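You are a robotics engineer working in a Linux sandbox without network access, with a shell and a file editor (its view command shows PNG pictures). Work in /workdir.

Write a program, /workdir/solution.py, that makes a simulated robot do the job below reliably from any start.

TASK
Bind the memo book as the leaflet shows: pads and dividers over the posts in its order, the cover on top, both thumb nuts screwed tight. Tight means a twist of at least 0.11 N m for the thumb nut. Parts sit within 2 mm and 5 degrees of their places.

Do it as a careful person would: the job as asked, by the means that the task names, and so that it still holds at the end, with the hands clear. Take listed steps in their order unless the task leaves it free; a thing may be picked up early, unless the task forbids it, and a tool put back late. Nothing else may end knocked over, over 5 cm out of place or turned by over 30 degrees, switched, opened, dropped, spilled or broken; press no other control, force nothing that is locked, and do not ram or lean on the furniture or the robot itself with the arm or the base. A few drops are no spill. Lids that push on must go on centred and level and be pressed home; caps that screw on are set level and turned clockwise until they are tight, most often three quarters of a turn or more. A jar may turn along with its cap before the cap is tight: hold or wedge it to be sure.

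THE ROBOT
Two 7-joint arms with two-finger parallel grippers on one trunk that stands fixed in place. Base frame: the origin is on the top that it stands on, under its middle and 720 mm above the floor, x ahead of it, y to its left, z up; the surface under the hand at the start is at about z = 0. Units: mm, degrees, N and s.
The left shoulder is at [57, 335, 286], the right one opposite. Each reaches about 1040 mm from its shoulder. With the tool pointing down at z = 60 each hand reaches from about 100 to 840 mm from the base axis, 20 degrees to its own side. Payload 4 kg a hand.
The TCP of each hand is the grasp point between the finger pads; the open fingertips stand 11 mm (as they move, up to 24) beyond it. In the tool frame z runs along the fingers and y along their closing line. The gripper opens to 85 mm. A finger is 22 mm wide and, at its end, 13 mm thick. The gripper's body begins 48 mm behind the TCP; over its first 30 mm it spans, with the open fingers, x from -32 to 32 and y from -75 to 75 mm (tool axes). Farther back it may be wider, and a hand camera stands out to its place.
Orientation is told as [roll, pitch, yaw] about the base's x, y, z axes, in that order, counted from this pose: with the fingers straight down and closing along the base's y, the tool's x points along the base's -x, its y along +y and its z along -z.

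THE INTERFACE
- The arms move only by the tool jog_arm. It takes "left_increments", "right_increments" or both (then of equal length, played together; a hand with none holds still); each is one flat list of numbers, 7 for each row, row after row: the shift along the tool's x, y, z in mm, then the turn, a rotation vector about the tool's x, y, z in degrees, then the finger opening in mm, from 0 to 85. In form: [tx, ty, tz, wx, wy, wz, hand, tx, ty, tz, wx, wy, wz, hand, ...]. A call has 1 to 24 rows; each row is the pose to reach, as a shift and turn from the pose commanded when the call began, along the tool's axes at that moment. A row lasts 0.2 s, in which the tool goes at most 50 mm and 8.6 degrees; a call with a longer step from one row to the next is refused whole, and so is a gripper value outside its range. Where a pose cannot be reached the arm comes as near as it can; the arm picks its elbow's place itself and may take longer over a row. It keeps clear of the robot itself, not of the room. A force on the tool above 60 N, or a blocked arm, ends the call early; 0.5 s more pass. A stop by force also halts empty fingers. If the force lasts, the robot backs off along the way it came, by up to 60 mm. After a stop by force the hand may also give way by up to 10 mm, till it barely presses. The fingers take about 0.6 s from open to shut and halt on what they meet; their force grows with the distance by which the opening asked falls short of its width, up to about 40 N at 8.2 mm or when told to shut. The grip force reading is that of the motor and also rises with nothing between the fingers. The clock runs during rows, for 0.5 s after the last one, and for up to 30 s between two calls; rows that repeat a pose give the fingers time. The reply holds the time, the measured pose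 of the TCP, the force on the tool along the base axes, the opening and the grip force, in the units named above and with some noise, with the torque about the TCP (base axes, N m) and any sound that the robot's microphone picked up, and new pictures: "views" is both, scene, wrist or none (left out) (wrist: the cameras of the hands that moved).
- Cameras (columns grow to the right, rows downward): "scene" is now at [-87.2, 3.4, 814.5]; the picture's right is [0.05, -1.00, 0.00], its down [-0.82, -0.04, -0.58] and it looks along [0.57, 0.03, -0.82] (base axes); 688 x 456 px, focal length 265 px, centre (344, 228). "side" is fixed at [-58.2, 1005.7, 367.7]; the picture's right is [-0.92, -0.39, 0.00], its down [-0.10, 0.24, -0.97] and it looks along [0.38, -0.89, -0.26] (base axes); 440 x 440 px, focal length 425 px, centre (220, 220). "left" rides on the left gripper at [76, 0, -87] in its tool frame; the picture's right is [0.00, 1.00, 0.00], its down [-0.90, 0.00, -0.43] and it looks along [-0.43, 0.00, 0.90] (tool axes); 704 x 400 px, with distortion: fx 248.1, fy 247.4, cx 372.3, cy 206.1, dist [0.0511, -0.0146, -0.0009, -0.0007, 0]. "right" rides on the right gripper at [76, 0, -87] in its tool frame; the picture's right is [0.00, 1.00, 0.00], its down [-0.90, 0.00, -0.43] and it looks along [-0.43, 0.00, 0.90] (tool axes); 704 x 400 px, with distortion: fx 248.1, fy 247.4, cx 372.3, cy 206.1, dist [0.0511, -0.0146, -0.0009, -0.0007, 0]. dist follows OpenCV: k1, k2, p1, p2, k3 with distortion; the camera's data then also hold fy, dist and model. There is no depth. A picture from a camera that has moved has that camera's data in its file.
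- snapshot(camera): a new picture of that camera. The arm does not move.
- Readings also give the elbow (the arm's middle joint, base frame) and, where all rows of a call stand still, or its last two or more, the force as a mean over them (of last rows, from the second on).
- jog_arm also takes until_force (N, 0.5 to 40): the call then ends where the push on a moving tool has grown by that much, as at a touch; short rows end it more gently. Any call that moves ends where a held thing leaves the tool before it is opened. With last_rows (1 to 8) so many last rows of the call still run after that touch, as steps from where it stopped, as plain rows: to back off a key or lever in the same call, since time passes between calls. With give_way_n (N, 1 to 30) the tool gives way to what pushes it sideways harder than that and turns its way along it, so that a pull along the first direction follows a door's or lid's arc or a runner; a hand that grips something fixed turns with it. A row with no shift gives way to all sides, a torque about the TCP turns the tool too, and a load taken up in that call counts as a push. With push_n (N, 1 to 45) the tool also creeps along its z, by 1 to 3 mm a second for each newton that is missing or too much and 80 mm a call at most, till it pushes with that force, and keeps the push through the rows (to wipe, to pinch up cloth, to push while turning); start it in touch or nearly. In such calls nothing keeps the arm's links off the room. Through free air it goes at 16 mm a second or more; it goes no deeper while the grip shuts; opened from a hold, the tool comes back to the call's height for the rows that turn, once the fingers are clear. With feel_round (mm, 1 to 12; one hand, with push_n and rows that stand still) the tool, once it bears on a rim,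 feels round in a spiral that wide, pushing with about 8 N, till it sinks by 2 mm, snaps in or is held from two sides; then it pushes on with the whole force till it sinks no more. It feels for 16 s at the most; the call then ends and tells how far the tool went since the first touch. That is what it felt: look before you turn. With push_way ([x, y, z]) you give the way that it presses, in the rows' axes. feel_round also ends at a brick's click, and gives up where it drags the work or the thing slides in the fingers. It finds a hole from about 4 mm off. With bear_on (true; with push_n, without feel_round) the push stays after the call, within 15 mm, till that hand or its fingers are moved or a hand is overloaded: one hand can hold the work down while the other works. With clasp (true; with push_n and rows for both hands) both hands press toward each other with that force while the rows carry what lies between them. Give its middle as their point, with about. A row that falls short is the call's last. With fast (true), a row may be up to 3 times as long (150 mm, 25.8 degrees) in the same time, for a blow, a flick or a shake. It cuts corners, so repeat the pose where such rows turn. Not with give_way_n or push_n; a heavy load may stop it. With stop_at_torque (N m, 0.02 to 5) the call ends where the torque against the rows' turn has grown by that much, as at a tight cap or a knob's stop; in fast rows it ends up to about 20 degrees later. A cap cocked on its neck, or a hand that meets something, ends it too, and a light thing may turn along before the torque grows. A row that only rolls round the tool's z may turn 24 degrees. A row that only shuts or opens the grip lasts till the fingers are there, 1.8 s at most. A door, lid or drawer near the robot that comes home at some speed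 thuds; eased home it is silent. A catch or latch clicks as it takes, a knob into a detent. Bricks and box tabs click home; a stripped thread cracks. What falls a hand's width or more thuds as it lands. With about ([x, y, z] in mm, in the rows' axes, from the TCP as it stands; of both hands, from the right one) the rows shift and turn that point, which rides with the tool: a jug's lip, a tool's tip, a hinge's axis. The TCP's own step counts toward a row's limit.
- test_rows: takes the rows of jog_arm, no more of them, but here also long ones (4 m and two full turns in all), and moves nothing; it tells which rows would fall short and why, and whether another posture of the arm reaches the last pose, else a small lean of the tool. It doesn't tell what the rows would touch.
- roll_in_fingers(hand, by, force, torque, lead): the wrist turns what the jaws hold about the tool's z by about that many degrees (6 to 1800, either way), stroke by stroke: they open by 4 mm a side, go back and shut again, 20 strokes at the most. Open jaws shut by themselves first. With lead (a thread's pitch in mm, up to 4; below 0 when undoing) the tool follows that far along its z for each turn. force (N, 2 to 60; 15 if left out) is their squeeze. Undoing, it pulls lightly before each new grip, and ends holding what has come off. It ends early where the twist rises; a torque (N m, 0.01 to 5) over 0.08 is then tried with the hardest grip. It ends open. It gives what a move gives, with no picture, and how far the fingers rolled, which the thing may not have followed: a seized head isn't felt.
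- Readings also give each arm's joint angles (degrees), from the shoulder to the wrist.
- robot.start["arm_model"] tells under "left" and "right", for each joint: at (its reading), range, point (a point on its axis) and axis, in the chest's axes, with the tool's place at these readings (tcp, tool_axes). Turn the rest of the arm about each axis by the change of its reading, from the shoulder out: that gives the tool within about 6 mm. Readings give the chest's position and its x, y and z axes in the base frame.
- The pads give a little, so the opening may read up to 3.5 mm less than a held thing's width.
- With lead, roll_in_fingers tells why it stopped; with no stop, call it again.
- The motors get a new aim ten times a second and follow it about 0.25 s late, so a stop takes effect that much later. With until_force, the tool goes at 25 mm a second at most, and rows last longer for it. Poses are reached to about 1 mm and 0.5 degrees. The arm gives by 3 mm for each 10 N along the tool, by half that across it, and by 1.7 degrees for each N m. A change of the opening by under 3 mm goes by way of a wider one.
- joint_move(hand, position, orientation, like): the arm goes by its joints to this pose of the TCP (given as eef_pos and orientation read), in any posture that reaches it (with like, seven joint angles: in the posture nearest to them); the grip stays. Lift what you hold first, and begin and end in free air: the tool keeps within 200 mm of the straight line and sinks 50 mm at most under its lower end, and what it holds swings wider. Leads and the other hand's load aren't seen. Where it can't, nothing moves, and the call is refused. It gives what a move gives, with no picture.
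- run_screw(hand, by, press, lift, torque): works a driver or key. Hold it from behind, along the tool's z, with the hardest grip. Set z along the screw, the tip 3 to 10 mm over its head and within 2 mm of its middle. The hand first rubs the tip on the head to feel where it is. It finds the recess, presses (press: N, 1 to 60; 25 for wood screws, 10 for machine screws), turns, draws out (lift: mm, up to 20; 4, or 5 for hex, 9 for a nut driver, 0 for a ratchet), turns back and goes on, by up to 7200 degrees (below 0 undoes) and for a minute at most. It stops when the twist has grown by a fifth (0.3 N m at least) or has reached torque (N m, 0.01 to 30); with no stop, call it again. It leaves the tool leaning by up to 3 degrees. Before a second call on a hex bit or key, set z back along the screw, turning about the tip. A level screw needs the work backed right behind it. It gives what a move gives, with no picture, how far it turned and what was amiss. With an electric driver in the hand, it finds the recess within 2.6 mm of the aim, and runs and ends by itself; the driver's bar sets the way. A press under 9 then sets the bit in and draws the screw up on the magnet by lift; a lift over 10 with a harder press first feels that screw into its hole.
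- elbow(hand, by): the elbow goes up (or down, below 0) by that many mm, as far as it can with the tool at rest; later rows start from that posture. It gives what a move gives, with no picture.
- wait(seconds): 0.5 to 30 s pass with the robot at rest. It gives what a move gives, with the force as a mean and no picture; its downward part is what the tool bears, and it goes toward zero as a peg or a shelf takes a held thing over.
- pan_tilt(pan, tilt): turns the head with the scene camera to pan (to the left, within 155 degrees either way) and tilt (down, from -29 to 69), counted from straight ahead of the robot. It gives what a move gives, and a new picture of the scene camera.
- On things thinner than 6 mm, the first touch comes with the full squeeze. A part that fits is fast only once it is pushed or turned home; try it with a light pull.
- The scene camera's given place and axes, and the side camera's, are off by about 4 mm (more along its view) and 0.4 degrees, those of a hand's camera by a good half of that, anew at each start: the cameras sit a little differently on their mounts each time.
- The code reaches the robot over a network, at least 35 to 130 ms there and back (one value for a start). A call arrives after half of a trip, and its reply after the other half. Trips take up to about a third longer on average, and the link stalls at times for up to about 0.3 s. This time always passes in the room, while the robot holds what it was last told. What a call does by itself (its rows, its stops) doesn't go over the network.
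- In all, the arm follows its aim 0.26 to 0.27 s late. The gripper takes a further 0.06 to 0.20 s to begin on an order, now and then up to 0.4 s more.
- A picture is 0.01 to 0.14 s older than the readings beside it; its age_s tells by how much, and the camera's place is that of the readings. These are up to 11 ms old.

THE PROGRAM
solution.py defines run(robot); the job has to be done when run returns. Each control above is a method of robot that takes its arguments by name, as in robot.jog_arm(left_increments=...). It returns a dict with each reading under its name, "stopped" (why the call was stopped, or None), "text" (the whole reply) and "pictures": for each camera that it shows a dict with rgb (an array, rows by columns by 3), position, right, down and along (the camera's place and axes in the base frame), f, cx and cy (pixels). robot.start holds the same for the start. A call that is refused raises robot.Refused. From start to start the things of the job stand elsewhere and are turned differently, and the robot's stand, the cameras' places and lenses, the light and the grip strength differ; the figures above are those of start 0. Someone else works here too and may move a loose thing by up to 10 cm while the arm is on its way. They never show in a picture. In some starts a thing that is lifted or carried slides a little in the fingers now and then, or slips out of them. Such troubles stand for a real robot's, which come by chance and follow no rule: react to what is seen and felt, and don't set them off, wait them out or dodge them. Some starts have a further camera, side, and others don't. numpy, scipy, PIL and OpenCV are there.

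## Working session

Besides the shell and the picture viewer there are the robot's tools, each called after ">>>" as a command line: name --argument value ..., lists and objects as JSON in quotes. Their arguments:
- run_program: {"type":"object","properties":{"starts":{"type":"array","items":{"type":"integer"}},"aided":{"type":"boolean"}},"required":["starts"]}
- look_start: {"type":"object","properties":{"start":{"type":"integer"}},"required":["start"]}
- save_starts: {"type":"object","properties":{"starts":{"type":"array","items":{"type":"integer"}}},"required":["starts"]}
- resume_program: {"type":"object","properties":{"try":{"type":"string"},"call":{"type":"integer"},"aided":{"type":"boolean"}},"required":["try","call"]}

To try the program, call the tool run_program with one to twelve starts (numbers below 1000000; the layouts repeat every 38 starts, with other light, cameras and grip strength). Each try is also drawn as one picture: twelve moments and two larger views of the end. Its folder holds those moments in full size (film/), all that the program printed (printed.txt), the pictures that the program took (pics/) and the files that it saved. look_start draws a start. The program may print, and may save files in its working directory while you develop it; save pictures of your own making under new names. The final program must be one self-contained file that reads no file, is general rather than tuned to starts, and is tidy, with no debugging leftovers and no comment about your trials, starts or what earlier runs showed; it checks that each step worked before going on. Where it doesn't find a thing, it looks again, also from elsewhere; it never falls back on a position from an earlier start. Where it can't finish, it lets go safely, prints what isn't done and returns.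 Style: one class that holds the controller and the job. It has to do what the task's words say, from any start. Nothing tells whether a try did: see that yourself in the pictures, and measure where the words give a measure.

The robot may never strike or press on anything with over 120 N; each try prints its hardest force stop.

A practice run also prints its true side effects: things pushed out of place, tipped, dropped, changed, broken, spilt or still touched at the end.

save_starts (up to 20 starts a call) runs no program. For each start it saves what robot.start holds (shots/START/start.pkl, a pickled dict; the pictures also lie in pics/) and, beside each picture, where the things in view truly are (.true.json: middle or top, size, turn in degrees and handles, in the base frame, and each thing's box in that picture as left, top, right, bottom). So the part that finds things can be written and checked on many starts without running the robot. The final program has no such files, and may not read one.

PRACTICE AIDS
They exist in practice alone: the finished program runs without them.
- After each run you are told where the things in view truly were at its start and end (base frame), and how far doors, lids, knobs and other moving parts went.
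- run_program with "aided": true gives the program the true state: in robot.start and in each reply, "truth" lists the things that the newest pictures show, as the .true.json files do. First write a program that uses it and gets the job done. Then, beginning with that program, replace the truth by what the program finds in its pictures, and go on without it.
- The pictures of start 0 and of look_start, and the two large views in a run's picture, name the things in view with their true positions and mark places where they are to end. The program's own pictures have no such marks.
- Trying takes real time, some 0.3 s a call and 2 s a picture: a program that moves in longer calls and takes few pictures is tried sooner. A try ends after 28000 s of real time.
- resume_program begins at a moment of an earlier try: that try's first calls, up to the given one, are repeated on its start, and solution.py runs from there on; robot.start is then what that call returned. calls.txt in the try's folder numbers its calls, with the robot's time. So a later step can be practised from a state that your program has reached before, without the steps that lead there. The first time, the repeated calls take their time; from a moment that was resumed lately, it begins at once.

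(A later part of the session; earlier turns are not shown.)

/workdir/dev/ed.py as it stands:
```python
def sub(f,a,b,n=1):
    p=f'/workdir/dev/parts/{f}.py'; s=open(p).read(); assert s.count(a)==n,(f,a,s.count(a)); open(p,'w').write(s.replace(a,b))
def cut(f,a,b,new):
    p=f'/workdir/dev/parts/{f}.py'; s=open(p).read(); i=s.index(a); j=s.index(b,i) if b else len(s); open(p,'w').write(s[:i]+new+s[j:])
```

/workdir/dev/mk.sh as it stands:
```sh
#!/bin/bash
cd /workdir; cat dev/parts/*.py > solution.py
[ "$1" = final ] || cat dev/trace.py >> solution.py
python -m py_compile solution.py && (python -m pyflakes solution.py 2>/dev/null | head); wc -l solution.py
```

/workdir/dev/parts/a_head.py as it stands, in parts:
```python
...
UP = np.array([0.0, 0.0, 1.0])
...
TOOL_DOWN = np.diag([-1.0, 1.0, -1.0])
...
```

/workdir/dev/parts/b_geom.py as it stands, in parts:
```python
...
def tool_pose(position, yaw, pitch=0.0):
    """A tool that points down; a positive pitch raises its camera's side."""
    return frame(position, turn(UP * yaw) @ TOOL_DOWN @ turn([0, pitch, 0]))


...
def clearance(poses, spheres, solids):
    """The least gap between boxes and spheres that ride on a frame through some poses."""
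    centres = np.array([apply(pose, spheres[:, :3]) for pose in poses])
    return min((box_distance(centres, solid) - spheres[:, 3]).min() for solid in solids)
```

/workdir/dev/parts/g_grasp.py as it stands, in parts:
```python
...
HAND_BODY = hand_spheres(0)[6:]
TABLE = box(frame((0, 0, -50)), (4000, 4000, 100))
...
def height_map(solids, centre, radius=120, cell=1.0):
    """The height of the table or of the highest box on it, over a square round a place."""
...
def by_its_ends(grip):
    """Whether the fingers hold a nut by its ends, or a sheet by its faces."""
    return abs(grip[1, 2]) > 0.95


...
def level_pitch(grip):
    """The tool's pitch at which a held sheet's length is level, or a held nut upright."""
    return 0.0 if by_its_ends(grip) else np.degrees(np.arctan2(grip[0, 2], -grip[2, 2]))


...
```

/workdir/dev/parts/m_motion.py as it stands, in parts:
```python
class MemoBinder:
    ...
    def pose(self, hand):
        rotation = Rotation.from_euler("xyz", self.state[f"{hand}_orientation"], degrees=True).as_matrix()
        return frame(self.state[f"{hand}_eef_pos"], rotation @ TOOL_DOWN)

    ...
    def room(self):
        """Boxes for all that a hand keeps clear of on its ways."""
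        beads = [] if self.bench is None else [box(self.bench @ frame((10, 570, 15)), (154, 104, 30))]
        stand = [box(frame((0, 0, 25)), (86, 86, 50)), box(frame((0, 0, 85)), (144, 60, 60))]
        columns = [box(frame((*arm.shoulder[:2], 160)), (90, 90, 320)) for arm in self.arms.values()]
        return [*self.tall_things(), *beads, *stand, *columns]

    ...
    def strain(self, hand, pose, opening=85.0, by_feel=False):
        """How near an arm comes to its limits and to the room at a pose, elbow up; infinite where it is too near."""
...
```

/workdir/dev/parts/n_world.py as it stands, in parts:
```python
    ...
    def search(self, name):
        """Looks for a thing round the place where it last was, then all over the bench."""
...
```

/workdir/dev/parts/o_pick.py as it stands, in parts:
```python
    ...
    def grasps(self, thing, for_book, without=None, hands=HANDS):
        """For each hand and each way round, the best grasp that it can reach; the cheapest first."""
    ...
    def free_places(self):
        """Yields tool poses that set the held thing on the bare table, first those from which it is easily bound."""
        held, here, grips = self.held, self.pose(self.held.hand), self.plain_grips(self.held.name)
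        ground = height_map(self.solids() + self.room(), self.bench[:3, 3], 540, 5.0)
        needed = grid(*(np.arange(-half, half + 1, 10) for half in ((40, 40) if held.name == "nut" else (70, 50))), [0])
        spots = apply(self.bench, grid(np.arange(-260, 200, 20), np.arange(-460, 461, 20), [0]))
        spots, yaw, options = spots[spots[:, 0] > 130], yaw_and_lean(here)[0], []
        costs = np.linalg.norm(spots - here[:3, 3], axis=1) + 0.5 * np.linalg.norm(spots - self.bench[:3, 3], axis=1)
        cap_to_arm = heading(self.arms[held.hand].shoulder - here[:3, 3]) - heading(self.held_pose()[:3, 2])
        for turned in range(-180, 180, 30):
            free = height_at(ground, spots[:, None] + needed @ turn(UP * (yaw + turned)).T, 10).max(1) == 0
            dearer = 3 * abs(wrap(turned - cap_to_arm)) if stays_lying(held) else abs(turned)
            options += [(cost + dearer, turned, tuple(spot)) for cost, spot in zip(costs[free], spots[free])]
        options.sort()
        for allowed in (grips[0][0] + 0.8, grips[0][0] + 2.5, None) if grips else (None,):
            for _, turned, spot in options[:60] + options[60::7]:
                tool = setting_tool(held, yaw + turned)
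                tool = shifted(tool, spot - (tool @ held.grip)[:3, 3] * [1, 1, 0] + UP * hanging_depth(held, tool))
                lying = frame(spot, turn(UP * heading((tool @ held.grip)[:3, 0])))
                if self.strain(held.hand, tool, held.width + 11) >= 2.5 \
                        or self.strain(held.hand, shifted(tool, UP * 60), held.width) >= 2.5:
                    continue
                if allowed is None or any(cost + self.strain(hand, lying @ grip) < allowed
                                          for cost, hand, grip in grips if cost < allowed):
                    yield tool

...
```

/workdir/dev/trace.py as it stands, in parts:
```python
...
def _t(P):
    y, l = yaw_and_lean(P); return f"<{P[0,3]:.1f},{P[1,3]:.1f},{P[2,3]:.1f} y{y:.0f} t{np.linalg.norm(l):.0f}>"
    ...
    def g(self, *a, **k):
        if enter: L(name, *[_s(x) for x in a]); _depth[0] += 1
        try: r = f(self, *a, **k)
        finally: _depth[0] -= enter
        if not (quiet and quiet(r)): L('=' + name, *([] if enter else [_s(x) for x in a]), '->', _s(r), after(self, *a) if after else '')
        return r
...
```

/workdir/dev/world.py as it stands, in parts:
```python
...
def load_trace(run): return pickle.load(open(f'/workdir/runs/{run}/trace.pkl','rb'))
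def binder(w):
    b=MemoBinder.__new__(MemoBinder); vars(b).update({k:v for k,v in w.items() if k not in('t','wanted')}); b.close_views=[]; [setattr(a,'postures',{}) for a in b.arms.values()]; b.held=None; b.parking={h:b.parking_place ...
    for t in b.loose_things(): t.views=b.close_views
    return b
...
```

```bash
cd /workdir; cat > dev/t63.py <<'E'
exec(open('/workdir/dev/world.py').read())
import re
for f in sorted(glob.glob('/workdir/runs/03*/log.txt'))+glob.glob('/workdir/runs/025_start225/log.txt'):
    run=f.split('/')[-2]; worlds=None
    for l in open(f):
        m=re.search(r'([\d.]+) +=creep (\w+) <([-\d.]+),([-\d.]+),([-\d.]+) y(\S+) t(\d+)> 3 11 -> (\w+) <([-\d.]+),([-\d.]+),([-\d.]+)',l)
        if not m or int(m[7])<45: continue
        if worlds is None: worlds=load_trace(run)[1]
        w=[w for w in worlds if w['t']<float(m[1])][-1]
        try: b=binder(w)
        except Exception: continue
        P=tool_pose([float(m[3]),float(m[4]),float(m[5])+3],float(m[6]),float(m[7]))
        solids=b.solids(but=b.nuts)
        Q=tool_pose([float(m[9]),float(m[10]),float(m[11])],float(m[6]),float(m[7]))
        print(run,m[1],f't{m[7]} dz {float(m[11])-float(m[5]):5.1f} planned gap {clearance([P],HAND_BODY,solids):6.1f} at stop {clearance([Q],HAND_BODY,solids):6.1f} table {clearance([P],HAND_BODY,[TABLE]):.1f}')
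E
export OMP_NUM_THREADS=1 OPENBLAS_NUM_THREADS=1; python dev/t63.py | sort -k5 -n -r | head -70; sed -n '/^def hand_spheres/,/^def arm_state/p' dev/parts/b_geom.py | head -50
```

```text
036_start312 341.9 t55 dz  33.1 planned gap  -13.6 at stop    5.7 table 31.1
035_start308 1574.4 t55 dz  32.4 planned gap  -21.4 at stop   -4.5 table 31.3
035_start310 1608.5 t55 dz  31.5 planned gap  -30.0 at stop   -4.4 table 34.4
035_start316 1611.5 t55 dz  23.2 planned gap  -18.9 at stop   -1.9 table 31.3
035_start316 1686.2 t55 dz  22.7 planned gap  -16.5 at stop    0.0 table 32.5
035_start316 1575.1 t55 dz  22.0 planned gap  -20.0 at stop   -2.5 table 32.8
025_start225 1123.8 t49 dz  16.6 planned gap  -28.6 at stop  -15.0 table 40.9
036_start84 800.4 t55 dz  13.3 planned gap  -11.2 at stop   -5.1 table 32.6
032_start297 1069.4 t49 dz  12.2 planned gap   -7.1 at stop    2.1 table 41.9
036_start283 260.7 t50 dz  10.5 planned gap   -7.8 at stop   -3.2 table 40.6
036_start84 748.7 t55 dz   8.9 planned gap   -5.2 at stop   -1.8 table 35.0
036_start84 843.2 t49 dz   8.5 planned gap   -7.8 at stop   -3.7 table 40.9
036_start84 439.3 t50 dz   6.6 planned gap  -15.7 at stop  -12.0 table 39.6
036_start84 155.5 t55 dz   3.5 planned gap   49.7 at stop   49.4 table 32.1
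035_start317 2271.5 t55 dz   3.2 planned gap   23.1 at stop   23.5 table 31.7
036_start292 177.7 t55 dz   3.1 planned gap   -5.5 at stop   -5.4 table 33.5
036_start283 712.4 t55 dz   3.1 planned gap   22.6 at stop   22.0 table 31.2
036_start84 640.9 t55 dz   3.0 planned gap   25.1 at stop   25.0 table 31.2
036_start312 848.9 t49 dz   3.0 planned gap    8.5 at stop    8.9 table 40.9
036_start292 282.6 t55 dz   3.0 planned gap   14.7 at stop   14.5 table 31.1
035_start312 1994.5 t55 dz   3.0 planned gap   -4.6 at stop   -4.7 table 31.3
035_start311 1430.5 t55 dz   3.0 planned gap   19.1 at stop   18.6 table 31.2
036_start312 722.5 t55 dz   2.9 planned gap   15.0 at stop   15.1 table 31.2
035_start317 2332.4 t49 dz   2.9 planned gap   35.2 at stop   34.6 table 41.0
035_start312 1874.9 t55 dz   2.9 planned gap    4.5 at stop    4.7 table 31.2
033_start291 1148.0 t55 dz   2.9 planned gap   13.5 at stop   13.6 table 31.1
036_start312 390.6 t50 dz   2.8 planned gap   20.4 at stop   19.9 table 39.8
036_start283 651.4 t55 dz   2.8 planned gap   13.2 at stop   13.1 table 31.2
036_start292 473.9 t49 dz   2.7 planned gap   35.8 at stop   35.5 table 41.3
036_start84 312.3 t49 dz   2.3 planned gap    6.0 at stop    5.1 table 41.8
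036_start312 618.2 t55 dz   1.4 planned gap   16.0 at stop   14.2 table 33.3
033_start291 1111.3 t55 dz   1.4 planned gap   15.2 at stop   13.7 table 32.8
036_start283 436.7 t55 dz   0.7 planned gap   50.3 at stop   50.6 table 33.5
035_start312 1956.5 t55 dz   0.7 planned gap   26.2 at stop   24.8 table 34.0
025_start225 1077.4 t55 dz   0.6 planned gap   78.1 at stop   76.3 table 34.8
036_start84 543.9 t55 dz   0.5 planned gap   15.9 at stop   14.7 table 35.1
036_start292 646.8 t55 dz   0.4 planned gap   31.9 at stop   29.5 table 33.9
036_start84 393.7 t55 dz   0.2 planned gap   16.0 at stop   13.2 table 34.0
036_start312 250.6 t55 dz   0.2 planned gap   16.2 at stop   13.3 table 34.1
036_start292 404.3 t55 dz   0.2 planned gap   17.7 at stop   16.5 table 35.2
036_start292 902.8 t55 dz   0.0 planned gap   40.8 at stop   38.7 table 34.8
036_start312 799.4 t55 dz  -0.1 planned gap   38.9 at stop   36.8 table 36.1
036_start283 163.6 t55 dz  -0.8 planned gap   45.8 at stop   42.6 table 35.9
def hand_spheres(opening):
    """Spheres (x, y, z, radius in the tool frame) that cover the fingers, then the hand, its cameras and the wrist."""
    half, tip = opening / 2, fingertip(opening)
    pairs = [(0, half + 5, tip - 11, 12), (0, half + 12, tip - 36, 16), (0, half + 18, tip - 60, 18),
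             (0, half / 2 + 32, -55, 18), (0, half / 2 + 28, -80, 20), (-3, 13, -122, 44), (56, 26, -153, 24)]
    return np.array([(x, y * sign, z, r) for x, y, z, r in pairs for sign in (-1, 1)]
                    + [(0, 0, z, 39) for z in (-85, -160, -185, -210, -235)]
                    + [(0, 0, -265, 47), (0, 0, -310, 55), (78, 0, -102, 22), (-33, 0, -100, 22)], float)


OPEN_HAND, LINK_SPHERES = hand_spheres(85), 9


def arm_spheres(model, joints):
    """Spheres that cover an arm in the base frame: first those of its links, then those of its open hand."""
    tool, places, _ = arm_state(model, joints)
    links = np.vstack([np.linspace(places[1], places[3], 6), np.linspace(places[3], places[5], 5)[1:-1]])
    return np.vstack([np.c_[links, np.full(LINK_SPHERES, 58.0)], np.c_[apply(tool, OPEN_HAND[:, :3]), OPEN_HAND[:, 3]]])


def sphere_gap(first, second):
    return (np.linalg.norm(first[:, None, :3] - second[:, :3], axis=-1) - first[:, None, 3] - second[:, 3]).min()


def clearance(poses, spheres, solids):
    """The least gap between boxes and spheres that ride on a frame through some poses."""
    centres = np.array([apply(pose, spheres[:, :3]) for pose in poses])
    return min((box_distance(centres, solid) - spheres[:, 3]).min() for solid in solids)
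```

```bash
cd /workdir; python - <<'E'
exec(open('/workdir/dev/ed.py').read())
sub('o_pick','''        ground = height_map(self.solids() + self.room(), self.bench[:3, 3], 540, 5.0)
        needed''','''        solids = self.solids()
        ground = height_map(solids + self.room(), self.bench[:3, 3], 540, 5.0)
        needed''',1)
sub('o_pick','''                if self.strain(held.hand, tool, held.width + 11) >= 2.5 \\
''','''                if clearance([tool], HAND_BODY, solids) < 5 or self.strain(held.hand, tool, held.width + 11) >= 2.5 \\
''',1)
E
python dev/wrap.py; sed -n '/def free_places/,$p' dev/parts/o_pick.py
cat > dev/t64.py <<'E'
exec(open('/workdir/dev/world.py').read())
import re
def run_case(run,w,b,thing,g):
    b.state=dict(b.state); R=g.tool[:3,:3]@TOOL_DOWN.T
    b.state[f'{g.hand}_eef_pos']=(g.tool[:3,3]+UP*74).tolist(); b.state[f'{g.hand}_orientation']=Rotation.from_matrix(R).as_euler('xyz',degrees=True).tolist()
    b.held=SimpleNamespace(hand=g.hand,name=thing.name,thing=thing,width=g.width,grip=g.grip)
    b.sheets={k:v for k,v in b.sheets.items() if v is not thing}; b.nuts=[n for n in b.nuts if n is not thing]
    t0=time.process_time(); it=b.free_places(); first=next(it,None); t1=time.process_time()-t0; n=len(list(itertools.islice(it,29)))
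    print(run,round(w['t']),thing.name,g.hand,f'p{level_pitch(g.grip):.0f}','E'*int(by_its_ends(g.grip)),_t(g.tool),'->',first is not None and _t(first),f'{t1:.1f}s more {n}',flush=True)
for f in sorted(glob.glob('/workdir/runs/03[1-6]*/trace.pkl')):
    run=f.split('/')[-2]; worlds=load_trace(run)[1]; last=None; k=0
    for w in worlds:
        ns=[n for n in w['nuts'] if not n.standing or n.pose[2,2]<0]
        if w['wanted']=='nut' and ns and len(w['started'])<2 and k<3:
            if last is not None and np.linalg.norm(ns[0].pose[:3,3]-last)<40: continue
            last=ns[0].pose[:3,3].copy(); b=binder(w); gs=b.grasps(ns[0],True); k+=1
            if gs: run_case(run,w,b,ns[0],gs[0])
E
export OMP_NUM_THREADS=1 OPENBLAS_NUM_THREADS=1; timeout 500 python dev/t64.py
```

```text
    def free_places(self):
        """Yields tool poses that set the held thing on the bare table, first those from which it is easily bound."""
        held, here, grips = self.held, self.pose(self.held.hand), self.plain_grips(self.held.name)
        solids = self.solids()
        ground = height_map(solids + self.room(), self.bench[:3, 3], 540, 5.0)
        needed = grid(*(np.arange(-half, half + 1, 10) for half in ((40, 40) if held.name == "nut" else (70, 50))), [0])
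        spots = apply(self.bench, grid(np.arange(-260, 200, 20), np.arange(-460, 461, 20), [0]))
        spots, yaw, options = spots[spots[:, 0] > 130], yaw_and_lean(here)[0], []
        costs = np.linalg.norm(spots - here[:3, 3], axis=1) + 0.5 * np.linalg.norm(spots - self.bench[:3, 3], axis=1)
        cap_to_arm = heading(self.arms[held.hand].shoulder - here[:3, 3]) - heading(self.held_pose()[:3, 2])
        for turned in range(-180, 180, 30):
            free = height_at(ground, spots[:, None] + needed @ turn(UP * (yaw + turned)).T, 10).max(1) == 0
            dearer = 3 * abs(wrap(turned - cap_to_arm)) if stays_lying(held) else abs(turned)
            options += [(cost + dearer, turned, tuple(spot)) for cost, spot in zip(costs[free], spots[free])]
        options.sort()
        for allowed in (grips[0][0] + 0.8, grips[0][0] + 2.5, None) if grips else (None,):
            for _, turned, spot in options[:60] + options[60::7]:
                tool = setting_tool(held, yaw + turned)
                tool = shifted(tool, spot - (tool @ held.grip)[:3, 3] * [1, 1, 0] + UP * hanging_depth(held, tool))
                lying = frame(spot, turn(UP * heading((tool @ held.grip)[:3, 0])))
                if clearance([tool], HAND_BODY, solids) < 5 or self.strain(held.hand, tool, held.width + 11) >= 2.5 \
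                        or self.strain(held.hand, shifted(tool, UP * 60), held.width) >= 2.5:
                    continue
                if allowed is None or any(cost + self.strain(hand, lying @ grip) < allowed
                                          for cost, hand, grip in grips if cost < allowed):
                    yield tool

    def set_down(self):
        """Lays the held thing on the table; where no free place can be reached, on what is under it."""
        held = self.held
        for tool in itertools.islice(self.free_places(), 0, 30, 5):
            if self.carry(shifted(tool, UP * 60)) or self.held is None:
                break
        if self.held is None:
            return
        here = self.pose(held.hand)
        self.creep(held.hand, shifted(here, -UP * (here[2, 3] - hanging_depth(held, here) + 3)), 3, 11)
        place, axes = self.held_pose()[:3, 3] * [1, 1, 0], self.held_pose()[:3, :3]
        self.let_go()
        self.last_places[held.name] = place
        thing = altered(held.thing, views=None, standing=not stays_lying(held))
        if held.name == "nut":
            thing.pose = frame(place + UP * NUT_HEIGHT / 2) if thing.standing else frame(place + UP * NUT_RADIUS, axes)
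            self.nuts.append(thing)
        else:
            thing.pose = frame(place + UP * SHEET_SIZE[held.name][2] / 2, turn(UP * heading(axes[:, 0])))
            thing.fits = {material_of(held.name): SimpleNamespace(name=held.name, pose=thing.pose, score=thing.score)}
            self.sheets[held.name] = thing
031_start267 797 nut right p50  <372.9,-92.6,25.7 y-100 t40> -> <395.3,-104.8,23.9 y-70 t50> 0.9s more 29
032_start275 789 nut right p50  <415.7,-111.7,25.6 y-119 t40> -> <398.1,-153.5,23.9 y-59 t50> 0.8s more 29
032_start283 1026 nut left p50  <199.0,-294.0,25.7 y-108 t40> -> <185.3,-204.6,23.9 y-18 t50> 1.1s more 29
032_start297 777 nut right p50  <296.9,-238.6,26.3 y88 t40> -> <370.3,-224.1,23.9 y88 t50> 0.9s more 29
033_start291 1071 nut right p152  <394.3,-261.6,25.6 y75 t28> -> <354.4,-263.7,25.3 y75 t55> 0.8s more 29
033_start291 1121 nut right p70  <356.9,-287.6,29.7 y80 t20> -> <353.0,-263.5,22.8 y80 t55> 0.7s more 29
033_start292 758 nut right p50  <199.4,-249.2,25.8 y130 t40> -> <187.1,-224.1,23.9 y100 t50> 0.9s more 29
035_start308 1438 nut left p152  <216.7,-176.1,26.1 y165 t28> -> <173.5,-195.5,25.3 y165 t55> 0.8s more 29
035_start309 1435 nut left p60  <364.8,162.8,28.1 y45 t30> -> <362.0,162.0,22.8 y45 t55> 0.8s more 29
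035_start310 1566 nut left p152  <381.0,284.7,25.6 y-120 t28> -> <390.1,282.6,26.9 y-90 t55> 0.8s more 29
035_start311 1144 nut left p80  <437.4,-37.3,30.4 y158 t10> -> <399.4,-106.8,23.0 y128 t55> 0.9s more 29
035_start311 1314 nut right p70  <214.1,167.8,29.6 y-119 t20> -> <190.2,163.1,22.8 y-89 t55> 1.0s more 29
035_start312 1400 nut left p90  <234.4,-250.6,30.9 y51 t0> -> <340.6,-247.0,23.9 y51 t55> 0.9s more 29
035_start312 1762 nut left p152  <71.4,-191.5,25.7 y-180 t28> -> <133.0,-160.1,23.0 y180 t55> 0.8s more 29
035_start312 1806 nut left p90  <162.3,-163.4,31.3 y71 t0> -> <175.3,-144.1,23.9 y71 t55> 0.8s more 29
035_start316 1536 nut right p152  <200.5,208.1,26.2 y90 t28> -> <173.0,160.1,23.0 y180 t55> 0.9s more 29
035_start316 1583 nut right p60  <332.9,33.1,28.6 y107 t30> -> <405.0,76.2,22.8 y107 t55> 0.9s more 29
035_start317 2057 nut left p50  <311.7,-363.4,74.9 y-84 t40> -> <403.0,-250.6,23.9 y36 t50> 1.1s more 29
035_start317 2236 nut right p152  <352.0,-386.4,26.0 y-180 t28> -> <361.8,-285.2,23.0 y120 t55> 0.9s more 29
035_start317 2298 nut right p50  <373.2,-312.6,26.4 y121 t40> -> <342.1,-286.3,23.9 y121 t50> 0.8s more 29
036_start283 176 nut left p50  <287.0,-173.3,26.4 y-163 t40> -> <265.6,-144.8,23.9 y107 t50> 1.3s more 29
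036_start283 449 nut right p50  <130.6,-472.5,26.0 y37 t40> -> <285.9,-117.9,23.9 y7 t50> 2.0s more 29
036_start283 670 nut right p60  <265.8,-519.1,28.5 y45 t30> -> <294.7,-123.6,22.8 y75 t55> 1.8s more 29
036_start292 192 nut left p70  <202.0,-129.0,29.1 y-39 t20> -> <200.3,-146.8,22.8 y51 t55> 1.0s more 29
036_start292 226 nut right p50  <185.5,-167.5,26.1 y-70 t40> -> <201.7,-190.0,24.0 y-40 t50> 1.0s more 29
036_start292 436 nut right p50  <303.0,-414.5,26.8 y-111 t40> -> <344.0,-374.6,23.9 y-111 t50> 1.0s more 29
036_start312 258 nut left p50  <265.5,45.8,26.3 y-151 t40> -> <269.5,4.3,23.9 y-91 t50> 1.1s more 29
036_start312 808 nut left p50  <236.7,-0.7,26.3 y-150 t40> -> <242.0,6.5,23.9 y-120 t50> 1.0s more 29
036_start84 170 nut right p50  <182.7,-126.1,26.6 y-79 t40> -> <200.1,-131.8,23.9 y-49 t50> 1.0s more 29
036_start84 278 nut right p50  <218.4,-40.8,25.8 y-79 t40> -> <200.2,-71.7,23.9 y-49 t50> 1.0s more 29
036_start84 402 nut right p50  <365.4,-301.2,26.4 y122 t40> -> <341.5,-286.4,23.9 y122 t50> 0.9s more 29
```

```bash
cd /workdir; dev/mk.sh final; python dev/lint.py | grep -v shadows; awk 'length>120' solution.py | wc -l; grep -nE "open\(|pickle|truth|import os|print\(" solution.py; md5sum solution.py; cp solution.py dev/final_v1.py; ls runs | sed 's/.*start//' | sort -n | uniq | awk '$1>=317' | tr '\n' ' '; ls shots | sort -n | tail -3
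```

```text
2332 solution.py
unused def __init__
unused consts []
unused local robot_agrees {None}
0
2327:        print(f"Not done: {trouble}. Still to be bound or tightened: {', '.join(left)}." if left
a38cc81e0d9849a83ed8652b72c7ff32  solution.py
317 35
36
37
```

>>> run_program --starts '[318,323,328,333,338,343]'

```text
start 318: the program ran to its end; ended at 1669 s after 594 calls; force stops 0; side effects: none; picture: runs/037_start318/film.png
truly, at the start (base frame, mm): punched note pad middle [313.0, -137.0, 23.0], turned -31.0 degrees; tab divider middle [245.0, -125.0, 19.0], turned -82.0 degrees; punched note pad middle [230.0, -589.0, 20.0], turned -122.0 degrees; tab divider middle [296.0, -647.0, 19.0], turned -103.0 degrees; punched note pad middle [138.0, -141.0, 22.0], turned -104.0 degrees; tab divider middle [127.0, -608.0, 19.0], turned -103.0 degrees; punched note pad middle [71.0, -662.0, 18.0], turned -46.0 degrees; front cover middle [471.0, -14.0, 5.0], turned 166.0 degrees; thumb nut middle [396.0, -446.0, 8.0], turned -9.0 degrees; thumb nut middle [190.0, -279.0, 8.0], turned 43.0 degrees; leaflet middle [607.0, -320.0, 118.0], turned -90.0 degrees; page rest middle [255.0, -631.0, 9.0], turned -103.0 degrees; page rest middle [287.0, -112.0, 9.0], turned -82.0 degrees; nut board middle [400.0, -320.0, 8.0], turned -90.0 degrees; window handle middle [779.0, -144.0, 607.0], turned to 0.0 degrees (shut 0.0, open 90.0); bead pattern card middle [584.0, 290.0, 128.0], turned -90.0 degrees
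truly, at the end (base frame, mm): punched note pad middle [289.0, -320.0, 12.0], turned -89.0 degrees; tab divider middle [290.0, -326.0, 17.0], turned -89.0 degrees; punched note pad middle [290.0, -319.0, 22.0], turned -89.0 degrees; tab divider middle [290.0, -326.0, 27.0], turned -89.0 degrees; punched note pad middle [290.0, -320.0, 32.0], turned -89.0 degrees; tab divider middle [290.0, -326.0, 37.0], turned -89.0 degrees; punched note pad middle [290.0, -320.0, 42.0], turned -89.0 degrees; front cover middle [290.0, -319.0, 47.0], turned -89.0 degrees; thumb nut middle [308.0, -359.0, 56.0], turned -10.0 degrees; thumb nut middle [308.0, -279.0, 56.0], turned -103.0 degrees; round bead middle [350.0, 275.0, 19.0], turned -90.0 degrees; spacer bead middle [300.0, 275.0, 16.0], turned -90.0 degrees; pen end knob middle [300.0, 225.0, 19.0], turned -90.0 degrees; bead pattern card middle [584.0, 290.0, 128.0], turned -90.0 degrees; bead board middle [300.0, 250.0, 10.0], turned -90.0 degrees; page rest middle [255.0, -631.0, 9.0], turned -103.0 degrees
truly, parts that move: window handle turns from 0 (shut) to 90 (open) degrees: 0 at the start, 0 to 0 on the way, 0 at the end
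The book is bound in the leaflet's order, and both nuts took 0.16 N m.

start 323: the program ran to its end; ended at 1265 s after 467 calls; force stops 0; side effects: none; picture: runs/037_start323/film.png
truly, at the start (base frame, mm): punched note pad middle [619.0, 181.0, 8.0], turned 6.0 degrees; tab divider middle [368.0, 199.0, 19.0], turned -96.0 degrees; punched note pad middle [402.0, -183.0, 12.0], turned 175.0 degrees; tab divider middle [317.0, -446.0, 19.0], turned -88.0 degrees; punched note pad middle [237.0, 155.0, 17.0], turned 166.0 degrees; tab divider middle [143.0, -452.0, 19.0], turned -88.0 degrees; punched note pad middle [382.0, -279.0, 4.0], turned -154.0 degrees; front cover middle [590.0, 257.0, 12.0], turned 175.0 degrees; thumb nut middle [164.0, -100.0, 8.0], turned 105.0 degrees; thumb nut middle [224.0, -224.0, 8.0], turned -121.0 degrees; page rest middle [412.0, 201.0, 9.0], turned -96.0 degrees; leaflet middle [603.0, -110.0, 118.0], turned -89.0 degrees; nut board middle [400.0, -120.0, 8.0], turned -90.0 degrees; back cover middle [290.0, -120.0, 31.0], turned -90.0 degrees; pen end knob middle [300.0, 425.0, 19.0], turned -90.0 degrees; page rest middle [274.0, -441.0, 9.0], turned -88.0 degrees
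truly, at the end (base frame, mm): punched note pad middle [290.0, -119.0, 12.0], turned -89.0 degrees; tab divider middle [290.0, -126.0, 17.0], turned -89.0 degrees; punched note pad middle [290.0, -119.0, 22.0], turned -89.0 degrees; tab divider middle [290.0, -126.0, 27.0], turned -89.0 degrees; punched note pad middle [290.0, -119.0, 32.0], turned -89.0 degrees; tab divider middle [290.0, -126.0, 37.0], turned -89.0 degrees; punched note pad middle [290.0, -119.0, 42.0], turned -89.0 degrees; front cover middle [289.0, -120.0, 47.0], turned -90.0 degrees; thumb nut middle [307.0, -80.0, 56.0], turned -55.0 degrees; thumb nut middle [308.0, -160.0, 56.0], turned 15.0 degrees; page rest middle [274.0, -441.0, 9.0], turned -88.0 degrees; page rest middle [412.0, 201.0, 9.0], turned -96.0 degrees; pen end knob middle [300.0, 425.0, 19.0], turned -90.0 degrees; beehive bead middle [250.0, 425.0, 22.0], turned -90.0 degrees; round bead middle [350.0, 475.0, 19.0], turned -90.0 degrees; bead board middle [300.0, 450.0, 10.0], turned -90.0 degrees
The book is bound in the leaflet's order, and both nuts took 0.16 N m.

start 328: the program ran to its end; ended at 1195 s after 451 calls; force stops 0; side effects: none; picture: runs/037_start328/film.png
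truly, at the start (base frame, mm): punched note pad middle [349.0, 368.0, 23.0], turned 159.0 degrees; tab divider middle [282.0, 320.0, 19.0], turned -96.0 degrees; punched note pad middle [185.0, -169.0, 4.0], turned 165.0 degrees; tab divider middle [346.0, -371.0, 19.0], turned -90.0 degrees; punched note pad middle [191.0, 290.0, 22.0], turned 134.0 degrees; tab divider middle [171.0, -371.0, 19.0], turned -90.0 degrees; punched note pad middle [279.0, -440.0, 17.0], turned 75.0 degrees; front cover middle [498.0, 345.0, 16.0], turned -143.0 degrees; thumb nut middle [257.0, 162.0, 8.0], turned 56.0 degrees; thumb nut middle [385.0, 120.0, 8.0], turned 112.0 degrees; leaflet middle [599.0, -9.0, 118.0], turned -91.0 degrees; nut board middle [400.0, -20.0, 8.0], turned -90.0 degrees; back cover middle [290.0, -20.0, 31.0], turned -90.0 degrees; page rest middle [326.0, 322.0, 9.0], turned -96.0 degrees; page rest middle [301.0, -365.0, 9.0], turned -90.0 degrees
truly, at the end (base frame, mm): punched note pad middle [290.0, -20.0, 12.0], turned -89.0 degrees; tab divider middle [291.0, -26.0, 17.0], turned -89.0 degrees; punched note pad middle [290.0, -20.0, 22.0], turned -89.0 degrees; tab divider middle [290.0, -26.0, 27.0], turned -89.0 degrees; punched note pad middle [290.0, -20.0, 32.0], turned -89.0 degrees; tab divider middle [290.0, -26.0, 37.0], turned -89.0 degrees; punched note pad middle [290.0, -20.0, 42.0], turned -89.0 degrees; front cover middle [291.0, -20.0, 47.0], turned -89.0 degrees; thumb nut middle [308.0, 20.0, 56.0], turned 136.0 degrees; thumb nut middle [308.0, -60.0, 56.0], turned 57.0 degrees; page rest middle [326.0, 322.0, 9.0], turned -96.0 degrees; page rest middle [301.0, -365.0, 9.0], turned -90.0 degrees; pen end knob middle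 [300.0, 525.0, 19.0], turned -90.0 degrees; beehive bead middle [250.0, 525.0, 22.0], turned -90.0 degrees; bead board middle [300.0, 550.0, 10.0], turned -90.0 degrees; spacer bead middle [300.0, 575.0, 16.0], turned -90.0 degrees
truly, parts that move: window handle turns from 0 (shut) to 90 (open) degrees: 0 at the start, 0 to 0 on the way, 0 at the end
The book is bound in the leaflet's order, and both nuts took 0.16 N m.

start 333: the program ran to its end; ended at 1348 s after 533 calls; force stops 0; side effects: none; picture: runs/037_start333/film.png
truly, at the start (base frame, mm): punched note pad middle [207.0, 325.0, 4.0], turned 71.0 degrees; tab divider middle [231.0, 549.0, 19.0], turned -110.0 degrees; punched note pad middle [161.0, -52.0, 15.0], turned -116.0 degrees; tab divider middle [364.0, -167.0, 19.0], turned -101.0 degrees; punched note pad middle [274.0, 590.0, 24.0], turned -149.0 degrees; tab divider middle [193.0, -133.0, 19.0], turned -102.0 degrees; punched note pad middle [376.0, -231.0, 24.0], turned 149.0 degrees; front cover middle [453.0, 503.0, 13.0], turned -178.0 degrees; thumb nut middle [332.0, 313.0, 8.0], turned -161.0 degrees; thumb nut middle [202.0, 200.0, 8.0], turned -44.0 degrees; nut board middle [400.0, 180.0, 8.0], turned -90.0 degrees; back cover middle [290.0, 180.0, 31.0], turned -90.0 degrees; leaflet middle [604.0, 170.0, 118.0], turned -90.0 degrees; page rest middle [323.0, -152.0, 9.0], turned -101.0 degrees; page rest middle [274.0, 540.0, 9.0], turned -110.0 degrees; bead pattern card middle [584.0, 790.0, 128.0], turned -90.0 degrees
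truly, at the end (base frame, mm): punched note pad middle [290.0, 180.0, 12.0], turned -90.0 degrees; tab divider middle [290.0, 173.0, 17.0], turned -89.0 degrees; punched note pad middle [290.0, 180.0, 22.0], turned -89.0 degrees; tab divider middle [290.0, 173.0, 27.0], turned -89.0 degrees; punched note pad middle [290.0, 179.0, 32.0], turned -89.0 degrees; tab divider middle [290.0, 173.0, 37.0], turned -89.0 degrees; punched note pad middle [290.0, 179.0, 42.0], turned -89.0 degrees; front cover middle [290.0, 179.0, 47.0], turned -89.0 degrees; thumb nut middle [308.0, 140.0, 56.0], turned -20.0 degrees; thumb nut middle [307.0, 220.0, 56.0], turned -33.0 degrees; page rest middle [274.0, 540.0, 9.0], turned -110.0 degrees; beehive bead middle [250.0, 725.0, 22.0], turned -90.0 degrees; pen end knob middle [300.0, 725.0, 19.0], turned -90.0 degrees; page rest middle [323.0, -152.0, 9.0], turned -101.0 degrees; bead board middle [300.0, 750.0, 10.0], turned -90.0 degrees; round bead middle [250.0, 775.0, 19.0], turned -90.0 degrees
The book is bound in the leaflet's order, and both nuts took 0.16 N m.

start 338: the program ran to its end; ended at 1240 s after 478 calls; force stops 0; side effects: none; picture: runs/037_start338/film.png
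truly, at the start (base frame, mm): punched note pad middle [339.0, 618.0, 17.0], turned 112.0 degrees; tab divider middle [277.0, 539.0, 19.0], turned -105.0 degrees; punched note pad middle [95.0, 97.0, 19.0], turned 98.0 degrees; tab divider middle [291.0, -17.0, 19.0], turned -99.0 degrees; punched note pad middle [327.0, 457.0, 18.0], turned 101.0 degrees; tab divider middle [119.0, 11.0, 19.0], turned -99.0 degrees; punched note pad middle [344.0, -64.0, 23.0], turned -173.0 degrees; front cover middle [526.0, 502.0, 5.0], turned 9.0 degrees; thumb nut middle [316.0, 349.0, 8.0], turned -171.0 degrees; thumb nut middle [363.0, 293.0, 8.0], turned -137.0 degrees; page rest middle [249.0, -4.0, 9.0], turned -99.0 degrees; nut board middle [400.0, 180.0, 8.0], turned -90.0 degrees; back cover middle [290.0, 180.0, 31.0], turned -90.0 degrees; leaflet middle [595.0, 176.0, 118.0], turned -91.0 degrees; page rest middle [320.0, 534.0, 9.0], turned -105.0 degrees; bead pattern card middle [584.0, 790.0, 128.0], turned -90.0 degrees
truly, at the end (base frame, mm): punched note pad middle [289.0, 179.0, 12.0], turned -89.0 degrees; tab divider middle [289.0, 172.0, 17.0], turned -89.0 degrees; punched note pad middle [290.0, 179.0, 22.0], turned -89.0 degrees; tab divider middle [290.0, 173.0, 27.0], turned -90.0 degrees; punched note pad middle [289.0, 179.0, 32.0], turned -90.0 degrees; tab divider middle [289.0, 173.0, 37.0], turned -90.0 degrees; punched note pad middle [289.0, 179.0, 42.0], turned -90.0 degrees; front cover middle [290.0, 179.0, 47.0], turned -89.0 degrees; thumb nut middle [307.0, 220.0, 56.0], turned -134.0 degrees; thumb nut middle [308.0, 140.0, 56.0], turned -57.0 degrees; page rest middle [320.0, 534.0, 9.0], turned -105.0 degrees; beehive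 bead middle [250.0, 725.0, 22.0], turned -90.0 degrees; pen end knob middle [300.0, 725.0, 19.0], turned -90.0 degrees; bead board middle [300.0, 750.0, 10.0], turned -90.0 degrees; round bead middle [250.0, 775.0, 19.0], turned -90.0 degrees; round bead middle [350.0, 775.0, 19.0], turned -90.0 degrees
truly, parts that move: window handle turns from 0 (shut) to 90 (open) degrees: 0 at the start, 0 to 0 on the way, 0 at the end
The book is bound in the leaflet's order, and both nuts took 0.16 N m.

start 343: the program ran to its end; ended at 1243 s after 468 calls; force stops 0; side effects: none; picture: runs/037_start343/film.png
truly, at the start (base frame, mm): punched note pad middle [172.0, 442.0, 15.0], turned 128.0 degrees; tab divider middle [257.0, 347.0, 19.0], turned -82.0 degrees; punched note pad middle [162.0, 28.0, 4.0], turned 83.0 degrees; tab divider middle [347.0, -280.0, 19.0], turned -84.0 degrees; punched note pad middle [328.0, 176.0, 4.0], turned 32.0 degrees; tab divider middle [174.0, -298.0, 19.0], turned -84.0 degrees; punched note pad middle [235.0, -383.0, 4.0], turned -169.0 degrees; front cover middle [440.0, 406.0, 14.0], turned -171.0 degrees; thumb nut middle [371.0, -103.0, 8.0], turned -70.0 degrees; thumb nut middle [296.0, -92.0, 8.0], turned -66.0 degrees; page rest middle [304.0, -278.0, 9.0], turned -84.0 degrees; nut board middle [400.0, 30.0, 8.0], turned -90.0 degrees; leaflet middle [607.0, 30.0, 118.0], turned -90.0 degrees; page rest middle [299.0, 360.0, 9.0], turned -82.0 degrees; back cover middle [290.0, 30.0, 31.0], turned -90.0 degrees; pen end knob middle [300.0, 575.0, 19.0], turned -90.0 degrees
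truly, at the end (base frame, mm): punched note pad middle [290.0, 29.0, 12.0], turned -89.0 degrees; tab divider middle [290.0, 23.0, 17.0], turned -90.0 degrees; punched note pad middle [290.0, 29.0, 22.0], turned -89.0 degrees; tab divider middle [290.0, 23.0, 27.0], turned -89.0 degrees; punched note pad middle [290.0, 29.0, 32.0], turned -89.0 degrees; tab divider middle [290.0, 23.0, 37.0], turned -89.0 degrees; punched note pad middle [290.0, 29.0, 42.0], turned -89.0 degrees; front cover middle [290.0, 29.0, 47.0], turned -90.0 degrees; thumb nut middle [307.0, 70.0, 56.0], turned -62.0 degrees; thumb nut middle [308.0, -10.0, 56.0], turned 52.0 degrees; page rest middle [299.0, 360.0, 9.0], turned -82.0 degrees; page rest middle [304.0, -278.0, 9.0], turned -84.0 degrees; pen end knob middle [300.0, 575.0, 19.0], turned -90.0 degrees; beehive bead middle [250.0, 575.0, 22.0], turned -90.0 degrees; round bead middle [350.0, 625.0, 19.0], turned -90.0 degrees; bead board middle [300.0, 600.0, 10.0], turned -90.0 degrees
The book is bound in the leaflet's order, and both nuts took 0.16 N m.
```

View /workdir/runs/037_start318/film.png

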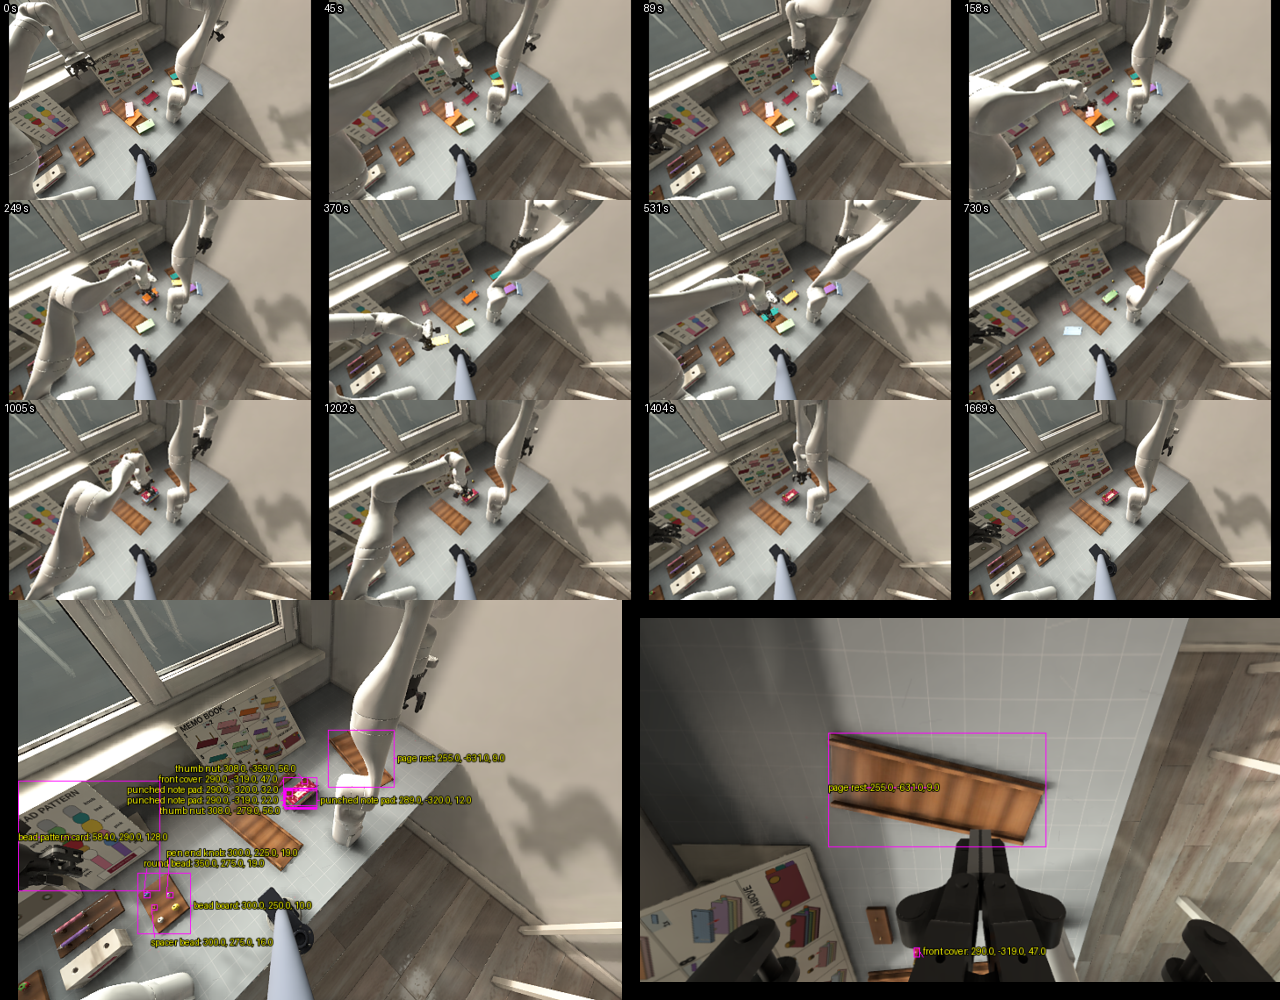

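```bash
cd /workdir; ls runs/037_start318 runs/037_start318/film; ls runs/037_start318/pics | wc -l; head -5 runs/037_start318/calls.txt; for s in 318 323 328 333 338 343; do echo "== $s"; cut -d' ' -f4- runs/037_start$s/calls.txt | sed -E 's/[0-9.]+/N/g' | sort | uniq -c | sort -rn | head -12; done
```

```text
runs/037_start318:
calls.txt
film
film.png
pics
printed.txt
solution.py

runs/037_start318/film:
00_0s.png
01_45s.png
02_89s.png
03_158s.png
04_249s.png
05_370s.png
06_531s.png
07_730s.png
08_1005s.png
09_1202s.png
10_1404s.png
11_1669s.png
248
1 1.7 s test_rows
2 2.9 s jog_arm
3 3.0 s test_rows
4 6.2 s jog_arm
5 6.3 s test_rows
== 318
    421 jog_arm
    143 test_rows
     15 elbow
     10 roll_in_fingers
      3 snapshot
      2 joint_move
== 323
    343 jog_arm
    103 test_rows
     11 elbow
     10 roll_in_fingers
== 328
    324 jog_arm
    103 test_rows
     14 elbow
     10 roll_in_fingers
== 333
    382 jog_arm
    126 test_rows
     15 elbow
     10 roll_in_fingers
== 338
    345 jog_arm
    107 test_rows
     15 elbow
     10 roll_in_fingers
      1 snapshot
== 343
    339 jog_arm
    103 test_rows
     16 elbow
     10 roll_in_fingers
```

```bash
cd /workdir; ls runs/037_start318/pics | head -12; cat runs/037_start318/pics/$(ls runs/037_start318/pics | grep json | sed -n 30p); echo; grep -n "def fingertip" -A4 solution.py; grep -n "opening" dev/parts/c_cam.py dev/parts/d_fit.py | head
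```

```text
000_left.json
000_left.png
000_right.json
000_right.png
000_scene.json
000_scene.png
000_side.json
000_side.png
004_left.json
004_left.png
007_left.json
007_left.png
{"position": [289.7, -374.7, 193.9], "right": [-1.0, 0.001, -0.0007], "down": [0.0008, 0.9676, 0.2527], "along": [0.001, 0.2527, -0.9676], "f": 248.1, "cx": 372.3, "cy": 206.1, "fy": 247.4, "dist": [0.0511, -0.0146, -0.0009, -0.0007, 0], "model": "radial", "age_s": 0.044}
213:def fingertip(opening):
214-    """How far the fingertips stand beyond the TCP."""
215-    return float(np.interp(opening, [0, 21, 40, 56, 62, 66.5, 70, 78, 85],
216-                           [24.5, 24.1, 22.4, 19.7, 18.4, 17.3, 16.2, 13.7, 11.0]))
217-
dev/parts/d_fit.py:6:    if view.opening is not None:
dev/parts/d_fit.py:7:        half, tip = view.opening / 2, fingertip(view.opening)
```

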